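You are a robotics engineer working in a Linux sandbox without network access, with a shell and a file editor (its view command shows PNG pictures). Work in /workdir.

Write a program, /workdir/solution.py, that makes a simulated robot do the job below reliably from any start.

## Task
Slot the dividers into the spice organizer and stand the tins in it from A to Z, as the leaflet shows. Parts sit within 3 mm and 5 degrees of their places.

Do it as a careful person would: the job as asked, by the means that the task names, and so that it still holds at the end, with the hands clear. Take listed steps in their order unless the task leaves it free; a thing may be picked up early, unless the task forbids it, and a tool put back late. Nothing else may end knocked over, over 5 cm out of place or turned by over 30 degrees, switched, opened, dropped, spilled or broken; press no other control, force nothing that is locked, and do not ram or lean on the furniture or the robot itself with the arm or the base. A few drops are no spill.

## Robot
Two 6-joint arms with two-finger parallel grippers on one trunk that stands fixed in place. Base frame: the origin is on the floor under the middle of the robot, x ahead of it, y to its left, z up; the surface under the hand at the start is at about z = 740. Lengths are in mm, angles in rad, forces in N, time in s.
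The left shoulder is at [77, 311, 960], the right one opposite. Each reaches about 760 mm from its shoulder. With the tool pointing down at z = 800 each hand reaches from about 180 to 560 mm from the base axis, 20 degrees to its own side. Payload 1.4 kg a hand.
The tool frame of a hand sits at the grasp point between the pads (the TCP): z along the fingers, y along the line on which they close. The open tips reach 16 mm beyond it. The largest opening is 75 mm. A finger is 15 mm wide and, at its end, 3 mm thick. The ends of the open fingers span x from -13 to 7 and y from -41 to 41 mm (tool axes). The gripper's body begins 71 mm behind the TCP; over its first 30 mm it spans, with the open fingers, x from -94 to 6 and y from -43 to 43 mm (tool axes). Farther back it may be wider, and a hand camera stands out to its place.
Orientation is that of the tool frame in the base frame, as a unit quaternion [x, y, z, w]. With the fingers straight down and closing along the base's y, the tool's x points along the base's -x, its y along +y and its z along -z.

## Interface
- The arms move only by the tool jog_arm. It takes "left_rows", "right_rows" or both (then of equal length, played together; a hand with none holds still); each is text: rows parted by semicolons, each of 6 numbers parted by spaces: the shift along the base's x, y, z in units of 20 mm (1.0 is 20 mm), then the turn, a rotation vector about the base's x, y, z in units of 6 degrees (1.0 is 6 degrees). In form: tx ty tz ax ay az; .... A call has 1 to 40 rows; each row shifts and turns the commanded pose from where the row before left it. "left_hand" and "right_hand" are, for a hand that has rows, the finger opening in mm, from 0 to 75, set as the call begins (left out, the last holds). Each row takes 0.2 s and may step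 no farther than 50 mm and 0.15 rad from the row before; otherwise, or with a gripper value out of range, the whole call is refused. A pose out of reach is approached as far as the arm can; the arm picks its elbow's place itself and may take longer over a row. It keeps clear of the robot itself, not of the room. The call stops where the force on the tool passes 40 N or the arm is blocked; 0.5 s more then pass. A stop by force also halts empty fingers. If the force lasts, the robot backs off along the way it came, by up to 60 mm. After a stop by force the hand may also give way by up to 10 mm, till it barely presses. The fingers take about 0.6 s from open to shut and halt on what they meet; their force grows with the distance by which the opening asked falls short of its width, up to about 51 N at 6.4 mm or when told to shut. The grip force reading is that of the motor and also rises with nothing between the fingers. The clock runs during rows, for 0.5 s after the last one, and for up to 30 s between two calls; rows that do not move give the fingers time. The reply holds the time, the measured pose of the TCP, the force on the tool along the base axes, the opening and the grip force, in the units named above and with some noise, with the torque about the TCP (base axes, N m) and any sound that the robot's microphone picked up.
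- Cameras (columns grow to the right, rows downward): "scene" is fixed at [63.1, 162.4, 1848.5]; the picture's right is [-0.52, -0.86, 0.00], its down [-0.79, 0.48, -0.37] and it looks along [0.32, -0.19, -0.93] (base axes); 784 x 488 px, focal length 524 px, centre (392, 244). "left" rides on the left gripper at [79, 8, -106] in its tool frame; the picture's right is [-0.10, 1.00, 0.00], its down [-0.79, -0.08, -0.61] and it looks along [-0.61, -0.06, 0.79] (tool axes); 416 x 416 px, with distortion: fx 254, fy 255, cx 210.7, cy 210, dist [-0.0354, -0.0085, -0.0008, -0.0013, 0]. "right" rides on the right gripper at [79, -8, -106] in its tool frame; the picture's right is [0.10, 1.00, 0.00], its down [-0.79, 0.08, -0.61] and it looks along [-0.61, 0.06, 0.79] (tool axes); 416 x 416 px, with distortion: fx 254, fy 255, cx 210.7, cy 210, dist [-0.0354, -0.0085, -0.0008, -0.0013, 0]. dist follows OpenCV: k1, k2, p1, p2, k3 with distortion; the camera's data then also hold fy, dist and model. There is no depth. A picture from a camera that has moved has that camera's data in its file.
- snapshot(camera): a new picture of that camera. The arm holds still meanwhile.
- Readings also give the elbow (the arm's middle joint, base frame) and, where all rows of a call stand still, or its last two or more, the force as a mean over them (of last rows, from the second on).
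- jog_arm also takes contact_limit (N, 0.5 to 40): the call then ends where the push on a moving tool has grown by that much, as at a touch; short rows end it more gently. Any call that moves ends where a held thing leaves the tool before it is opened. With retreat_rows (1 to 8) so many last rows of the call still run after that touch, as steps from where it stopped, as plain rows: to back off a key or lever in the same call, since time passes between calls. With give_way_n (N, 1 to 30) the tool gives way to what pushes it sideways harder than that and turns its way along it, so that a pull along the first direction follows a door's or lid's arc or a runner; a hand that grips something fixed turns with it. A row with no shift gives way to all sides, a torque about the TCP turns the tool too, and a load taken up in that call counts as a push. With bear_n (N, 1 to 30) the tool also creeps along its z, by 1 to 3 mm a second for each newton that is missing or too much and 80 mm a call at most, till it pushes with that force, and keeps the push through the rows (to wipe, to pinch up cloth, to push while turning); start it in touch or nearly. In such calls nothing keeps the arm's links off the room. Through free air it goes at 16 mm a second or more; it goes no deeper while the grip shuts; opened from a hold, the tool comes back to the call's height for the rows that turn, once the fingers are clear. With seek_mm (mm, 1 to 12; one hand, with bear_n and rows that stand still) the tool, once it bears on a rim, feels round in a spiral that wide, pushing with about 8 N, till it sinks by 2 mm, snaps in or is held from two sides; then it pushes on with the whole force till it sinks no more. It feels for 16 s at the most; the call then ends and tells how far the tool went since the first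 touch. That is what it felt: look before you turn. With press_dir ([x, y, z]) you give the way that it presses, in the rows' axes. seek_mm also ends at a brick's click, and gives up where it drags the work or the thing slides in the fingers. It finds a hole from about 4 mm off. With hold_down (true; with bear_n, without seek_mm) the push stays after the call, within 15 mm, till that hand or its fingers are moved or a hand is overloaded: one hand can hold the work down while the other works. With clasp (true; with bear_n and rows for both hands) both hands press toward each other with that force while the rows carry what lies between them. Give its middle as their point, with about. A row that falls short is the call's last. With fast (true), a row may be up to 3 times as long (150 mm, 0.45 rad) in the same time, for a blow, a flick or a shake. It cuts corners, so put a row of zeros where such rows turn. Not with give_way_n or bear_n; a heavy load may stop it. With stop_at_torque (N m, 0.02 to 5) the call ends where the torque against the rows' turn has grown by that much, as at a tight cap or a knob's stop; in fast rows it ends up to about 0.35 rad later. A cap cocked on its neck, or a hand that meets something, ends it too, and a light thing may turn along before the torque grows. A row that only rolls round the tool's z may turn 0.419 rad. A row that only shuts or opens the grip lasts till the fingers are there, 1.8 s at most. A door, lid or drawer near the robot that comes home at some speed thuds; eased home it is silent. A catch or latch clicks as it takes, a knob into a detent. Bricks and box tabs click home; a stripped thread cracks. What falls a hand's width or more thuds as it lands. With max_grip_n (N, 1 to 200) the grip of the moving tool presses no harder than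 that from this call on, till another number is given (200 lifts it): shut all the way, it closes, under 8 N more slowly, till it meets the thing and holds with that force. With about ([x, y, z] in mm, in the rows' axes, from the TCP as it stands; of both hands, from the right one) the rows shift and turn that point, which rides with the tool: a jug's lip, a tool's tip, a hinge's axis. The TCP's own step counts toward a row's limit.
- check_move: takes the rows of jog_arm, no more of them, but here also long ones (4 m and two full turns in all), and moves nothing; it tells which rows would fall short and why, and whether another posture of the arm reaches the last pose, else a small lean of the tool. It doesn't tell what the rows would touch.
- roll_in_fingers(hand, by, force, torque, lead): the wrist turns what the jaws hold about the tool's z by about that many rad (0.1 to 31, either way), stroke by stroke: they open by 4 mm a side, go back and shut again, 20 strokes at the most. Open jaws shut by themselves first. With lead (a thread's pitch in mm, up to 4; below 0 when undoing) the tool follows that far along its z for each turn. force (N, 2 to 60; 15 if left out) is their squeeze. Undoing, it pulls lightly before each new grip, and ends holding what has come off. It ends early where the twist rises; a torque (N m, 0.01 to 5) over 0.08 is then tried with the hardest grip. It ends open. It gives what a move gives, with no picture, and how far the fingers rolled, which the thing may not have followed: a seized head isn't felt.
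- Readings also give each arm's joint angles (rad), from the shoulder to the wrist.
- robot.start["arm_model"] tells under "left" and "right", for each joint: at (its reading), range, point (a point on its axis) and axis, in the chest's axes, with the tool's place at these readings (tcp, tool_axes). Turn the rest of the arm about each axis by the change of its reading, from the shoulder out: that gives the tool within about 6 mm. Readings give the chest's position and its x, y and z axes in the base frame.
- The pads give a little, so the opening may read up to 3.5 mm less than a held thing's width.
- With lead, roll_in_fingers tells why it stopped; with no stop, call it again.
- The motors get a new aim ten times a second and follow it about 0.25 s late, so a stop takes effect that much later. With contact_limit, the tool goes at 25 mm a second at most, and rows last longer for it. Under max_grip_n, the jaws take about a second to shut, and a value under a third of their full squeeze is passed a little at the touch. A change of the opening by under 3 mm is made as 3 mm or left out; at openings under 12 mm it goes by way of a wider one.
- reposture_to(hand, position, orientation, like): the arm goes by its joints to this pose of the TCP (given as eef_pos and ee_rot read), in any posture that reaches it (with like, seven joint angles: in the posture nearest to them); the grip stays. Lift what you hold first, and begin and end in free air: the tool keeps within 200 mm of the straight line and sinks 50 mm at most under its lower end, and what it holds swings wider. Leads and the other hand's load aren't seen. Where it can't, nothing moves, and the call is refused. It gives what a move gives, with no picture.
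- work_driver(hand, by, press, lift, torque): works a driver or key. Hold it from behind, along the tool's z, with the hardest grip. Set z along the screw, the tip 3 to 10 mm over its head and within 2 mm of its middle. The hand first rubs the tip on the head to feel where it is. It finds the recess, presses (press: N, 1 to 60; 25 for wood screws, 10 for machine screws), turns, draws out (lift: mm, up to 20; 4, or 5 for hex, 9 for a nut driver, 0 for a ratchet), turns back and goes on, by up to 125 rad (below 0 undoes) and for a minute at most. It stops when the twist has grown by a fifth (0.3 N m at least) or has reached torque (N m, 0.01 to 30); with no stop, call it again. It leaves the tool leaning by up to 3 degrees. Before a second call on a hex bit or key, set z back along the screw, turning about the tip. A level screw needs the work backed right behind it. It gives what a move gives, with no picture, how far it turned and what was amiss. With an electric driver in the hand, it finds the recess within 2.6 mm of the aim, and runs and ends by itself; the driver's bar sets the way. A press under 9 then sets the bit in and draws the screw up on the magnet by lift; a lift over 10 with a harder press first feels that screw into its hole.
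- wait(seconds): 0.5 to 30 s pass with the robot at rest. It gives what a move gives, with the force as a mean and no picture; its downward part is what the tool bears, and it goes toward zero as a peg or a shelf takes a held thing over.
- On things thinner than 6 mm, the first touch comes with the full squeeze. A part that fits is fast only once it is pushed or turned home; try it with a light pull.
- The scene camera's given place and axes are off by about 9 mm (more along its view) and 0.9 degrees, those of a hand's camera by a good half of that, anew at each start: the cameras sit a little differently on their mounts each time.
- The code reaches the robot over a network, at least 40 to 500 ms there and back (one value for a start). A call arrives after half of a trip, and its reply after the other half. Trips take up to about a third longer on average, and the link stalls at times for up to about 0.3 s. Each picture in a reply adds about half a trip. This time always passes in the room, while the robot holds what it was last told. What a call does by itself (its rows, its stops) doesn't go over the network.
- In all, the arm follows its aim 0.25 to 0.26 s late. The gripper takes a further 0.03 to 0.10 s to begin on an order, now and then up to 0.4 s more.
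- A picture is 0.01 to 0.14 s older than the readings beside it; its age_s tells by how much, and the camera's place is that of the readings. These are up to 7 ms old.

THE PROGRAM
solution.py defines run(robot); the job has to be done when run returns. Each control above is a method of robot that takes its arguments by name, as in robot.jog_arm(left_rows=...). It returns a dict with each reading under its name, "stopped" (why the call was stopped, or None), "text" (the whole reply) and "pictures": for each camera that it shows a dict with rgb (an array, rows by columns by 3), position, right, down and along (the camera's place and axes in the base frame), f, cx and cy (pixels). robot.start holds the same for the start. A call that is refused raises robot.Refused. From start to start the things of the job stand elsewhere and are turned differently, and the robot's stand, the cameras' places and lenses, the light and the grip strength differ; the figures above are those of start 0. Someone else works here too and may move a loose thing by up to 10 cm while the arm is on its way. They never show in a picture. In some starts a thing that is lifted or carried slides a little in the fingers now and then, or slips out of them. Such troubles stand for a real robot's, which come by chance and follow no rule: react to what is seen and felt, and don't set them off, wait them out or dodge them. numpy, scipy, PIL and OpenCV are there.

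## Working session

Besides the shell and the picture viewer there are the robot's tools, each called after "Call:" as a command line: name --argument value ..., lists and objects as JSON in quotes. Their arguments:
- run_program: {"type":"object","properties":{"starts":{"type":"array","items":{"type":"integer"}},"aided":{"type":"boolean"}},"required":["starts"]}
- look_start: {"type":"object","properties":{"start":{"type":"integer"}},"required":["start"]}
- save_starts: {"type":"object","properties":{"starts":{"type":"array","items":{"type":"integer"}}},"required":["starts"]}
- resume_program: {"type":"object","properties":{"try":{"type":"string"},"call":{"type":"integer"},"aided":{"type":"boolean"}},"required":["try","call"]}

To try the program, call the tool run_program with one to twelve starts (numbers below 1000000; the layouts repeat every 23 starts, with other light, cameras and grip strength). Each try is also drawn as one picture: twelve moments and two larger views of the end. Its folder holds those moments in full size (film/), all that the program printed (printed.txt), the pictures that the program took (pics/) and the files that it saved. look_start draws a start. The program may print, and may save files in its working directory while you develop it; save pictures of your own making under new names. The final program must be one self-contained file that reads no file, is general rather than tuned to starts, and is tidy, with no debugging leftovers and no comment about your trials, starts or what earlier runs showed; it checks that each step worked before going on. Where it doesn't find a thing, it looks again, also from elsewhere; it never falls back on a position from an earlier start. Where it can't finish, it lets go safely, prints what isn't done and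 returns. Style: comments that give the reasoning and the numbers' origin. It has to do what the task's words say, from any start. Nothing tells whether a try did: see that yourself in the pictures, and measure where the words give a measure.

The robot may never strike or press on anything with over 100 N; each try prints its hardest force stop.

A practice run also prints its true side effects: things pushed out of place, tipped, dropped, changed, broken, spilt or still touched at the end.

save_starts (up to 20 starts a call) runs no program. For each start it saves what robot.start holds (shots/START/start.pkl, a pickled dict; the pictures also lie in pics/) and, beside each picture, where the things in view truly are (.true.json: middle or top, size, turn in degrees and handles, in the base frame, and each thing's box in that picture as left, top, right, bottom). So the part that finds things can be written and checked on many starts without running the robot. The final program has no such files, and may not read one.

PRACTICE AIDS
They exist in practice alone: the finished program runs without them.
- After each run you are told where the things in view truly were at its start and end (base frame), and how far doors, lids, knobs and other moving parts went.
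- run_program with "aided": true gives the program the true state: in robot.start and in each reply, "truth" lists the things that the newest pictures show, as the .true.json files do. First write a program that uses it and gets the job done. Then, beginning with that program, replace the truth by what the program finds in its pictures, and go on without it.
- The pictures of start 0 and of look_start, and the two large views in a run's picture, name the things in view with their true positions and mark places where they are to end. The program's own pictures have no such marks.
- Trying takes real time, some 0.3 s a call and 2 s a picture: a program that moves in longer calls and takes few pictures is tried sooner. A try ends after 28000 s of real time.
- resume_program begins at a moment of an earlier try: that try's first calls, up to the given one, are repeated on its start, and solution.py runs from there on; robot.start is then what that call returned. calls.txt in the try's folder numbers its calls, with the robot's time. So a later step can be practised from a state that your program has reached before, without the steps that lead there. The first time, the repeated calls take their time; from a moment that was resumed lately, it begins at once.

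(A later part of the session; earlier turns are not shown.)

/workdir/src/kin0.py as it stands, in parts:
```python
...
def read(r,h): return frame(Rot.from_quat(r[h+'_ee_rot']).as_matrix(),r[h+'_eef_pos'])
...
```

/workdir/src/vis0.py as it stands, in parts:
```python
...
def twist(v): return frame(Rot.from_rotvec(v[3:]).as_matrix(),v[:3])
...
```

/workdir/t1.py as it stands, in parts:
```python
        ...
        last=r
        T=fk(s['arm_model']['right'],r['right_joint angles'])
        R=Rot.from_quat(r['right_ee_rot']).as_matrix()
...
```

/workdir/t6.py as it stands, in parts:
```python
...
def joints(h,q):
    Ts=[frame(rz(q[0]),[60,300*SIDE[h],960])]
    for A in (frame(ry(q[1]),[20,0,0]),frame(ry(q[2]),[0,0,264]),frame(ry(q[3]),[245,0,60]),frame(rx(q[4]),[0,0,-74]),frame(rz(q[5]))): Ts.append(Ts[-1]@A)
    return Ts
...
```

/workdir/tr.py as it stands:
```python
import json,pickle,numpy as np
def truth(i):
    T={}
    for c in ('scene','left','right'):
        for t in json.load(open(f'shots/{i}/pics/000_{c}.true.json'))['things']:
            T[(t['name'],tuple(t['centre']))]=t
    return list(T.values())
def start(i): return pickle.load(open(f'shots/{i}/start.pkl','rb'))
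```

View /workdir/v/s.png

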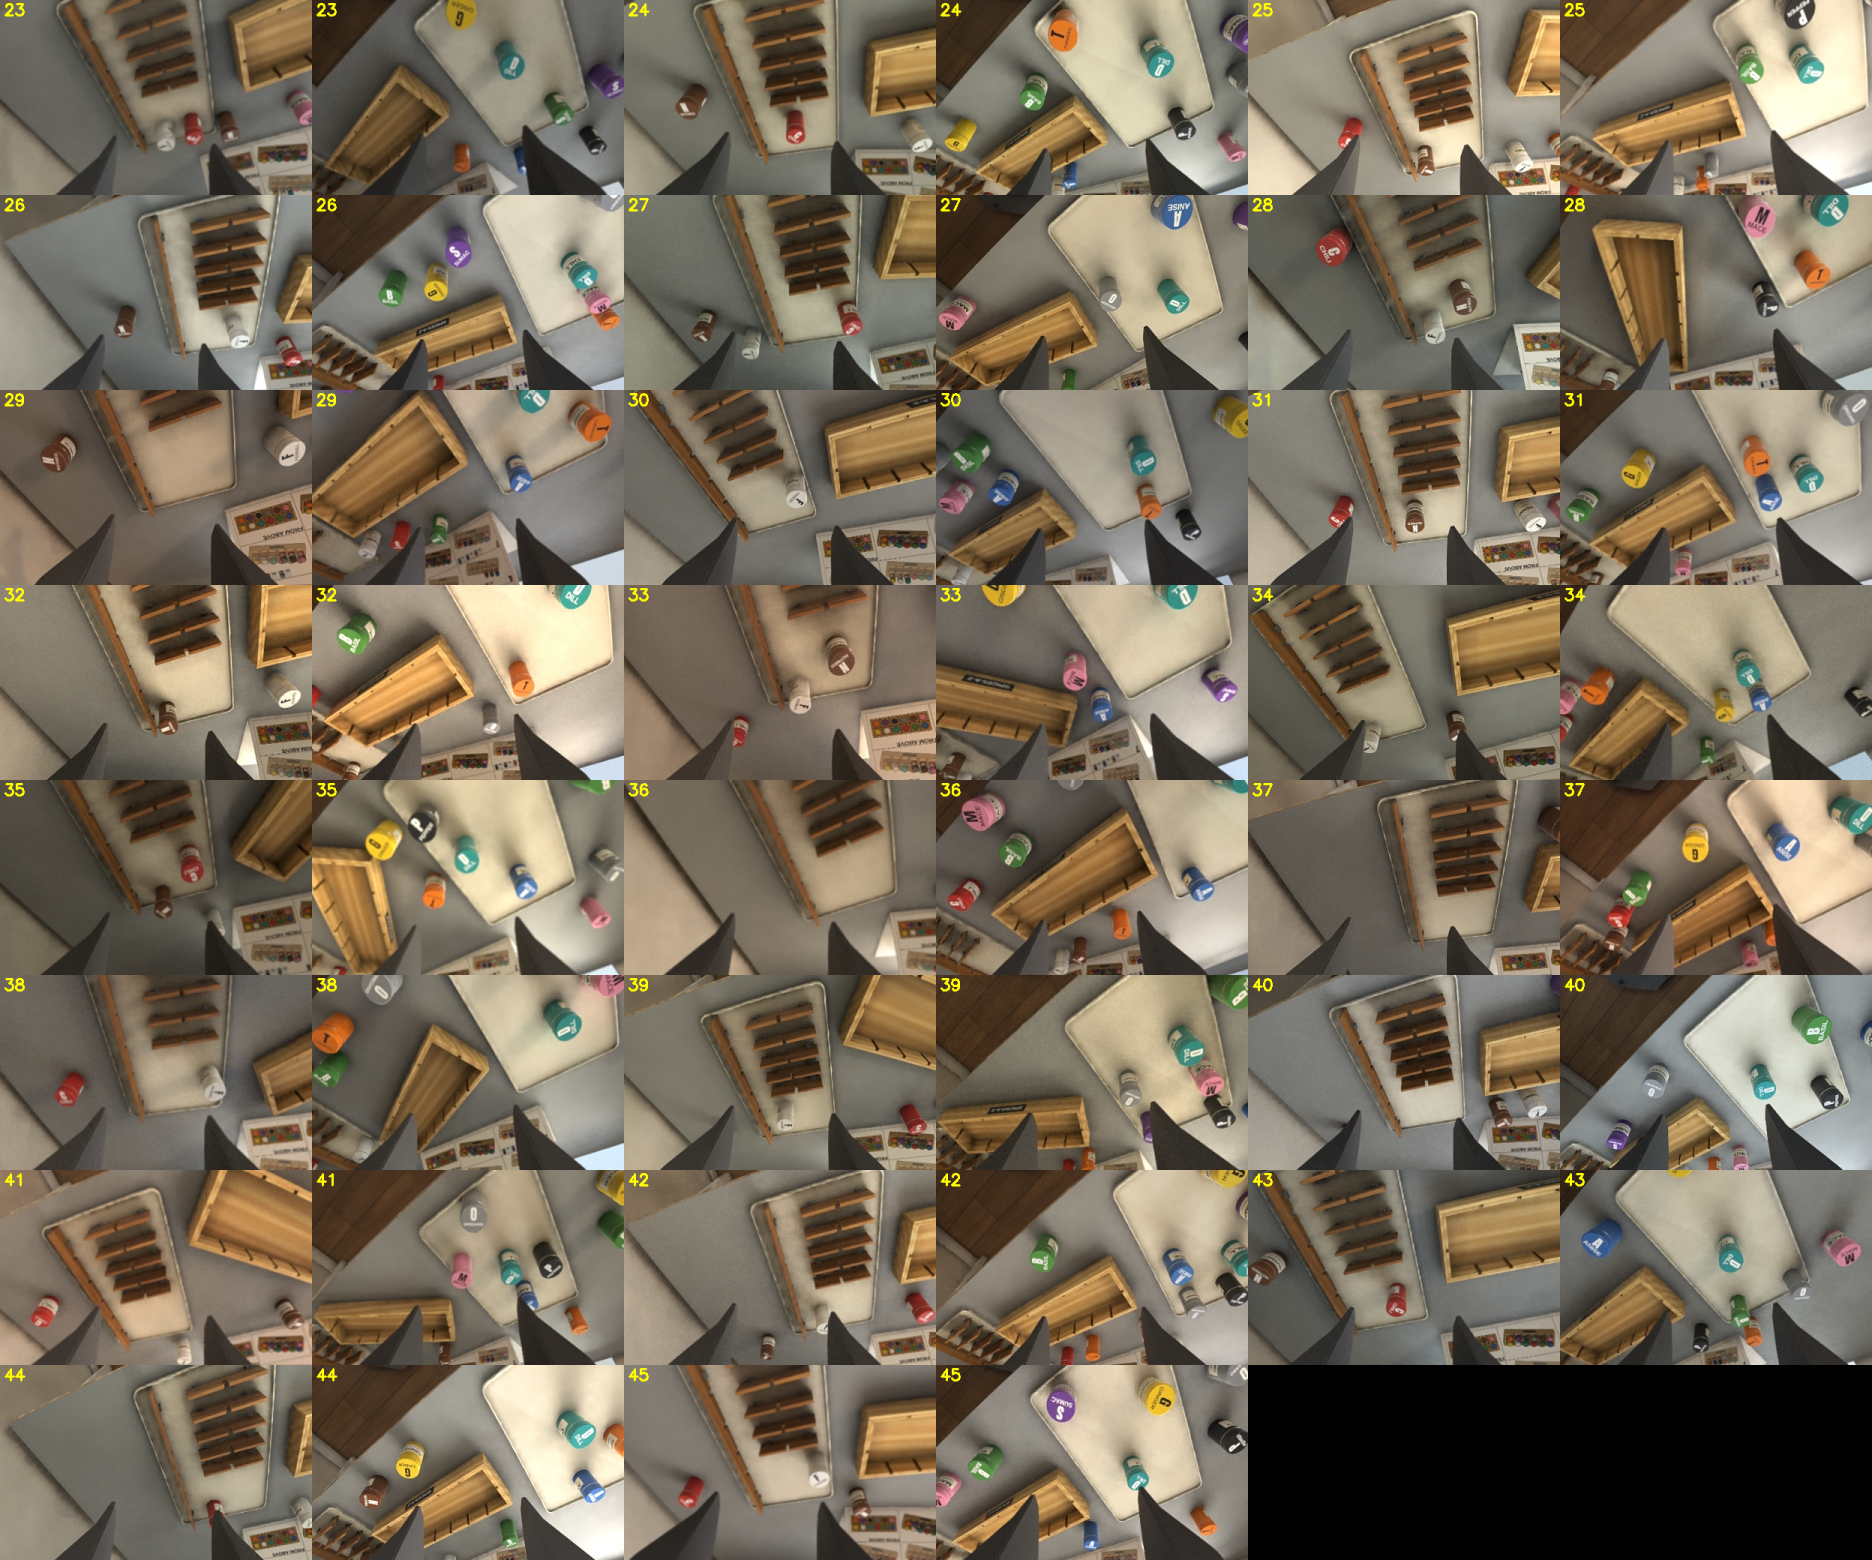

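```bash
cd /workdir && python -c "
import cv2,numpy as np
ims=[cv2.resize(cv2.imread(f'runs/004_start0/pics/{n}_right.png')[:330],None,fx=1.5,fy=1.5,interpolation=cv2.INTER_CUBIC) for n in ('004','007','009','013','015','017','021','023','002')]
cv2.imwrite('v/s.png',np.vstack([np.hstack(ims[i:i+3]) for i in (0,3,6)]))"
```

```text
(no output)
```

View /workdir/v/s.png

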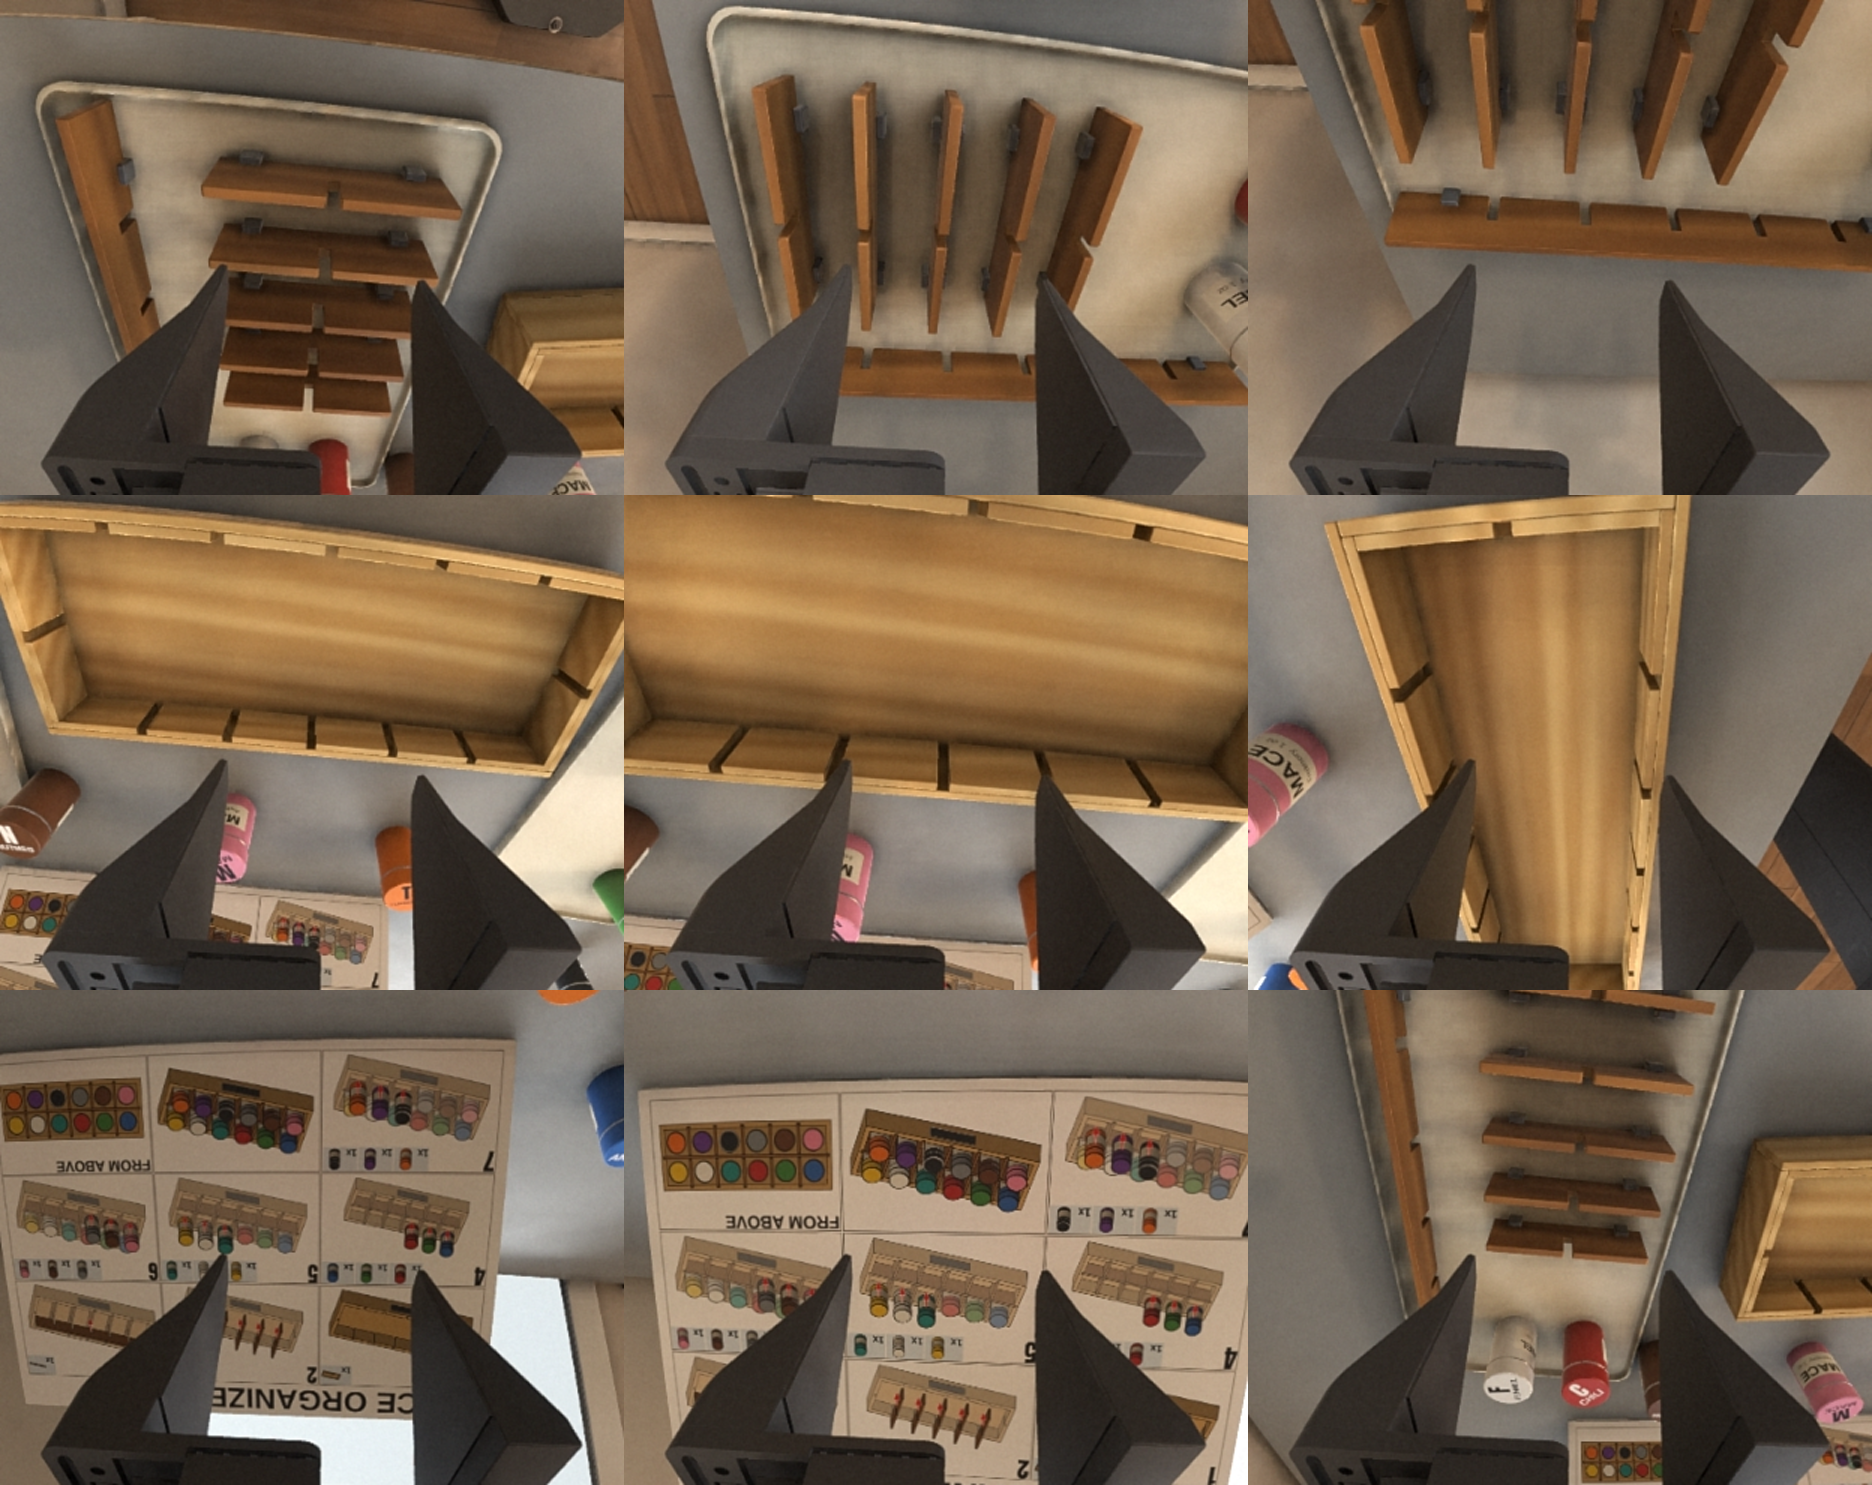

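```bash
mkdir -p /workdir/m && cd /workdir && cat > m/a_head.py <<'E'
"""Assemble the spice organizer: five short dividers, the long one, then twelve tins from A to Z.

The joint readings are several degrees off, so each arm first calibrates itself on the organizer.
After that every grasp and every placing is aimed from a close picture of the hand's own camera.
Lengths are in mm. Poses are 4 x 4 matrices; "world" is the robot's base frame.
"""
from dataclasses import dataclass, field
from itertools import product

import cv2
import numpy as np
from scipy.ndimage import gaussian_filter1d, maximum_filter
from scipy.optimize import linear_sum_assignment
from scipy.spatial.transform import Rotation

DEG = np.pi / 180

# ---------------------------------------------------------------- the kit, as measured in pictures

TABLE_Z = 740.0                  # from the task; the calibration refines it
TRAY_FLOOR = 4.0                 # things on a tray stand this much higher

# The organizer's frame lies on the table: x along its length, the name plate on the -y wall.
BOX_HALF = np.array([171.8, 61.8])
BOX_RIM, BOX_FLOOR, BOX_FEET = 49.0, 7.0, 1.9
BOX_WALL, GROOVE_DEPTH, GROOVE_HALF = 5.0, 4.3, 2.8
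CELL = 55.0                      # spacing of the grooves and of the cells
GROOVES = CELL * np.arange(-2, 3)

# A divider's frame lies at the middle of its lower edge, x along it.
SHORT_HALF, LONG_HALF, DIVIDER_HEIGHT, DIVIDER_HALF = 56.5, 166.5, 40.0, 2.5
NOTCH_HALF = 3.2

# A tin's frame lies at the middle of its foot.
TIN_RADIUS, TIN_HEIGHT = 20.0, 70.0
E
cat > m/b_geom.py <<'E'


# ---------------------------------------------------------------- poses and the arm's kinematics

def pose(x=0.0, y=0.0, z=0.0):
    """A pure shift; arrays give a stack of poses."""
    x, y, z = np.broadcast_arrays(x, y, z)
    result = np.tile(np.eye(4), x.shape + (1, 1))
    result[..., :3, 3] = np.stack([x, y, z], -1)
    return result


def turn(axis, angle):
    """A turn about the axis "x", "y" or "z"; an array of angles gives a stack of poses."""
    i, j = {"x": (1, 2), "y": (2, 0), "z": (0, 1)}[axis]
    result = np.tile(np.eye(4), np.shape(angle) + (1, 1))
    result[..., i, i] = result[..., j, j] = np.cos(angle)
    result[..., j, i] = np.sin(angle)
    result[..., i, j] = -np.sin(angle)
    return result


def frame(rotation, position):
    result = np.eye(4)
    result[:3, :3], result[:3, 3] = rotation, position
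    return result


def inverse(a):
    return frame(a[:3, :3].T, -a[:3, :3].T @ a[:3, 3])


def apply(a, points):
    """Points carried by a pose, or by each pose of a stack."""
    points = np.asarray(points, float)
    shift = a[..., :3, 3] if a.ndim == 2 else a[..., None, :3, 3]
    return points @ np.swapaxes(a[..., :3, :3], -1, -2) + shift


def from_twist(twist):
    """The pose of a twist: a shift followed by a rotation vector."""
    return frame(Rotation.from_rotvec(twist[3:]).as_matrix(), twist[:3])


def to_twist(a):
    return np.r_[a[:3, 3], Rotation.from_matrix(a[:3, :3]).as_rotvec()]


def adjoint(a):
    """The matrix that rewrites a small twist from the frame a into its parent frame."""
    result = np.zeros((6, 6))
    result[:3, :3] = result[3:, 3:] = a[:3, :3]
    result[:3, 3:] = np.cross(a[:3, 3], a[:3, :3].T).T
    return result


def heading_of(a):
    return np.arctan2(a[1, 0], a[0, 0])


def levelled(a):
    """The same place and heading, standing upright."""
    return pose(*a[:3, 3]) @ turn("z", heading_of(a))


def wrapped(angle, period=2 * np.pi):
    return (angle + period / 2) % period - period / 2


FINGERS_DOWN = np.diag([-1.0, 1.0, -1.0, 1.0])


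def hand_pose(position, yaw, lean):
    """A tool pose whose fingers point down and lean towards yaw; the camera trails behind."""
    return pose(*np.moveaxis(np.asarray(position, float), -1, 0)) @ turn("z", yaw) @ turn("y", -lean) @ FINGERS_DOWN


# Link lengths and joint ranges as robot.start["arm_model"] gives them, with the joints counted from
# an upright upper arm, a level forearm and fingers straight down.
SIDE = {"left": 1, "right": -1}
SHOULDER_OFFSET, UPPER_ARM, FOREARM, WRIST = 20.0, 264.0, (245.0, 60.0), 74.0
WRIST_TO_TOOL = pose(-44.0, 0.0, -166.3) @ FINGERS_DOWN
JOINT_AXES = "zyyyxz"
JOINT_LOW = np.array([-2.5, -1.536, -1.25, -3.107, -1.535, -2.059])     # the elbow stays a little bent
JOINT_HIGH = np.array([2.5, 2.059, 1.483, -0.035, 1.535, 2.059])


def shoulder(hand):
    return np.array([60.0, 300.0 * SIDE[hand], 960.0])


def joint_frames(hand, joints):
    """The frame of each of the six joints."""
    links = (shoulder(hand), (SHOULDER_OFFSET, 0, 0), (0, 0, UPPER_ARM), (FOREARM[0], 0, FOREARM[1]),
             (0, 0, -WRIST), (0, 0, 0))
    frames, current = [], np.eye(4)
    for link, axis, angle in zip(links, JOINT_AXES, np.moveaxis(joints, -1, 0)):
        current = current @ pose(*link) @ turn(axis, angle)
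        frames.append(current)
    return frames


def forward(hand, joints):
    return joint_frames(hand, joints)[-1] @ WRIST_TO_TOOL


def joints_for(hand, tool):
    """Joint angles for a tool pose or a stack of them; NaN where it is too far."""
    wrist = tool @ inverse(WRIST_TO_TOOL)
    x, y, z = np.moveaxis(wrist[..., :3, 3] - shoulder(hand), -1, 0)
    swing = np.arctan2(y, x)
    rest = turn("z", -swing) @ wrist
    pitch = np.arctan2(rest[..., 0, 2], rest[..., 2, 2])
    out = np.hypot(x, y) + WRIST * np.sin(pitch) - SHOULDER_OFFSET
    up = z + WRIST * np.cos(pitch)
    forearm = np.hypot(*FOREARM)
    cosine = (out ** 2 + up ** 2 - UPPER_ARM ** 2 - forearm ** 2) / (2 * UPPER_ARM * forearm)
    bend = np.arccos(np.where(np.abs(cosine) <= 1, cosine, np.nan))
    lift = np.arctan2(out, up) - np.arctan2(forearm * np.sin(bend), UPPER_ARM + forearm * np.cos(bend))
    elbow = bend - np.arctan2(*FOREARM)
    return np.stack([swing, lift, elbow, pitch - lift - elbow, -np.arcsin(np.clip(rest[..., 1, 2], -1, 1)),
                     np.arctan2(rest[..., 1, 0], rest[..., 1, 1])], -1)


def joint_room(joints):
    """How far (rad) the joint nearest to its limit is from it; negative if out of range."""
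    return np.nan_to_num(np.minimum(joints - JOINT_LOW, JOINT_HIGH - joints), nan=-1.0).min(-1)


def gravity_torques(frames):
    """The weight's torque (N m) on each joint, from rough masses (kg) and centres of the links."""
    links = ((1, 1.2, (0, 0, 132)), (2, 1.0, (120, 0, 55)), (3, 0.45, (0, 0, -55)), (4, 0.35, (0, 0, -10)),
             (5, 0.7, (-5, 0, -80)))
    torques = np.zeros(6)
    for joint, (at, axis) in enumerate(zip(frames, JOINT_AXES)):
        arm = sum(mass * (apply(frames[link], centre) - at[:3, 3]) for link, mass, centre in links if link >= joint)
        direction = at[:3, "xyz".index(axis)]
        torques[joint] = 9.81e-3 * (arm[0] * direction[1] - arm[1] * direction[0])
    return torques
E
cat > t12.py <<'E'
import os;os.environ['OPENBLAS_NUM_THREADS']='1'
K={};exec(open('src/kin0.py').read(),K)
exec(open('m/a_head.py').read()+open('m/b_geom.py').read())
from tr import *
s=start(0)
for h in SIDE:
    T=K['read'](s,h);q=joints_for(h,T);print(q,K['qread'](s,h),np.abs(forward(h,q)-T).max(),gravity_torques(joint_frames(h,q)))
import pprint;pprint.pprint(s['arm_model']['right'],width=200,compact=True);print(s.keys(),s['pictures']['right'].keys())
for i in range(6):
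    s=start(i)
    for h in SIDE:
        p=s['pictures'][h];C=frame(Rotation.from_matrix(np.array([p['right'],p['down'],p['along']]).T).as_matrix(),p['position'])
        print(h,np.round(to_twist(inverse(K['read'](s,h))@C)*[1,1,1,57.3,57.3,57.3],2))
print(p['position'],p['right'],s['right_eef_pos'],s['right_ee_rot'])
E
python t12.py
```

```text
[ 0.57  0.08  0.22 -0.3   0.01 -0.56] [ 0.56  0.08  0.22 -0.3   0.01 -0.56] 5.684341886080802e-14 [ 0.    5.61  4.96 -0.02 -0.02  0.  ]
[-0.6   0.08  0.22 -0.3  -0.01  0.59] [-0.59  0.08  0.22 -0.3  -0.01  0.59] 1.1368683772161603e-13 [ 0.    5.59  4.97 -0.02  0.02 -0.  ]
{'at': [-0.59516, 0.07662, 0.0, 1.78861, 1.27008, 1.57743, -0.59202],
 'axis': [[0.0, 0.0, 1.0], [0.5606, 0.8281, 0.0], [0.0, 0.0, 0.0], [0.5606, 0.8281, 0.0], [0.5606, 0.8281, 0.0], [-0.8281, 0.5606, -0.0063], [0.0015, -0.009, -1.0]],
 'point': [[60.0, -300.0, -40.9], [76.6, -311.2, 0.0], [76.6, -311.2, 0.0], [93.3, -322.5, 263.2], [301.9, -463.7, 249.5], [335.0, -486.1, 175.8], [302.3, -464.3, 140.2]],
 'range': [[-2.58309, 3.01942], [-1.53589, 2.05949], [0.0, 0.0], [0.03491, 3.05433], [-1.53589, 1.53589], [0.03491, 3.10669], [-2.05949, 2.05949]],
 'slides': [False, False, False, False, False, False, False],
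 'tcp': [258.5, -465.4, 9.2],
 'tool_axes': [[-1.0, 0.003, -0.0015], [0.003, 1.0, -0.009], [0.0015, -0.009, -1.0]]}
dict_keys(['stopped', 'text', 'clock', 'left_eef_pos', 'left_ee_rot', 'left_force', 'left_moment', 'left_gripper_width', 'left_finger_force', 'left_joint angles', 'left_elbow', 'right_eef_pos', 'right_ee_rot', 'right_force', 'right_moment', 'right_gripper_width', 'right_finger_force', 'right_joint angles', 'right_elbow', 'chest position', 'chest axes', 'pictures', 'arm_model']) dict_keys(['position', 'right', 'down', 'along', 'f', 'cx', 'cy', 'fy', 'dist', 'model', 'age_s', 'rgb'])
left [  79.3     7.32 -107.19  -28.44  -31.29   91.83]
right [  80.16   -7.07 -105.71  -30.55  -27.66   81.1 ]
left [  79.39    7.35 -106.8   -28.55  -31.4    91.72]
right [  80.12   -7.52 -105.63  -30.71  -27.76   81.02]
left [  79.89    8.08 -106.46  -28.44  -31.41   91.63]
right [  79.     -7.92 -105.87  -30.52  -27.72   81.06]
left [  79.06    7.57 -107.1   -28.41  -31.33   91.77]
right [  79.69   -7.81 -106.14  -30.5   -27.74   81.13]
left [  79.33    8.29 -106.79  -28.38  -31.37   91.82]
right [  79.02   -8.22 -106.23  -30.48  -27.69   81.09]
left [  79.49    7.83 -106.63  -28.47  -31.36   91.83]
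right [  80.21   -7.05 -105.89  -30.62  -27.7    81.16]
[ 200.5 -438.6 1105.8] [-0.1   1.   -0.01] [280.5, -432.4, 999.7] [0.0, 1.0, -0.004, -0.001]
```

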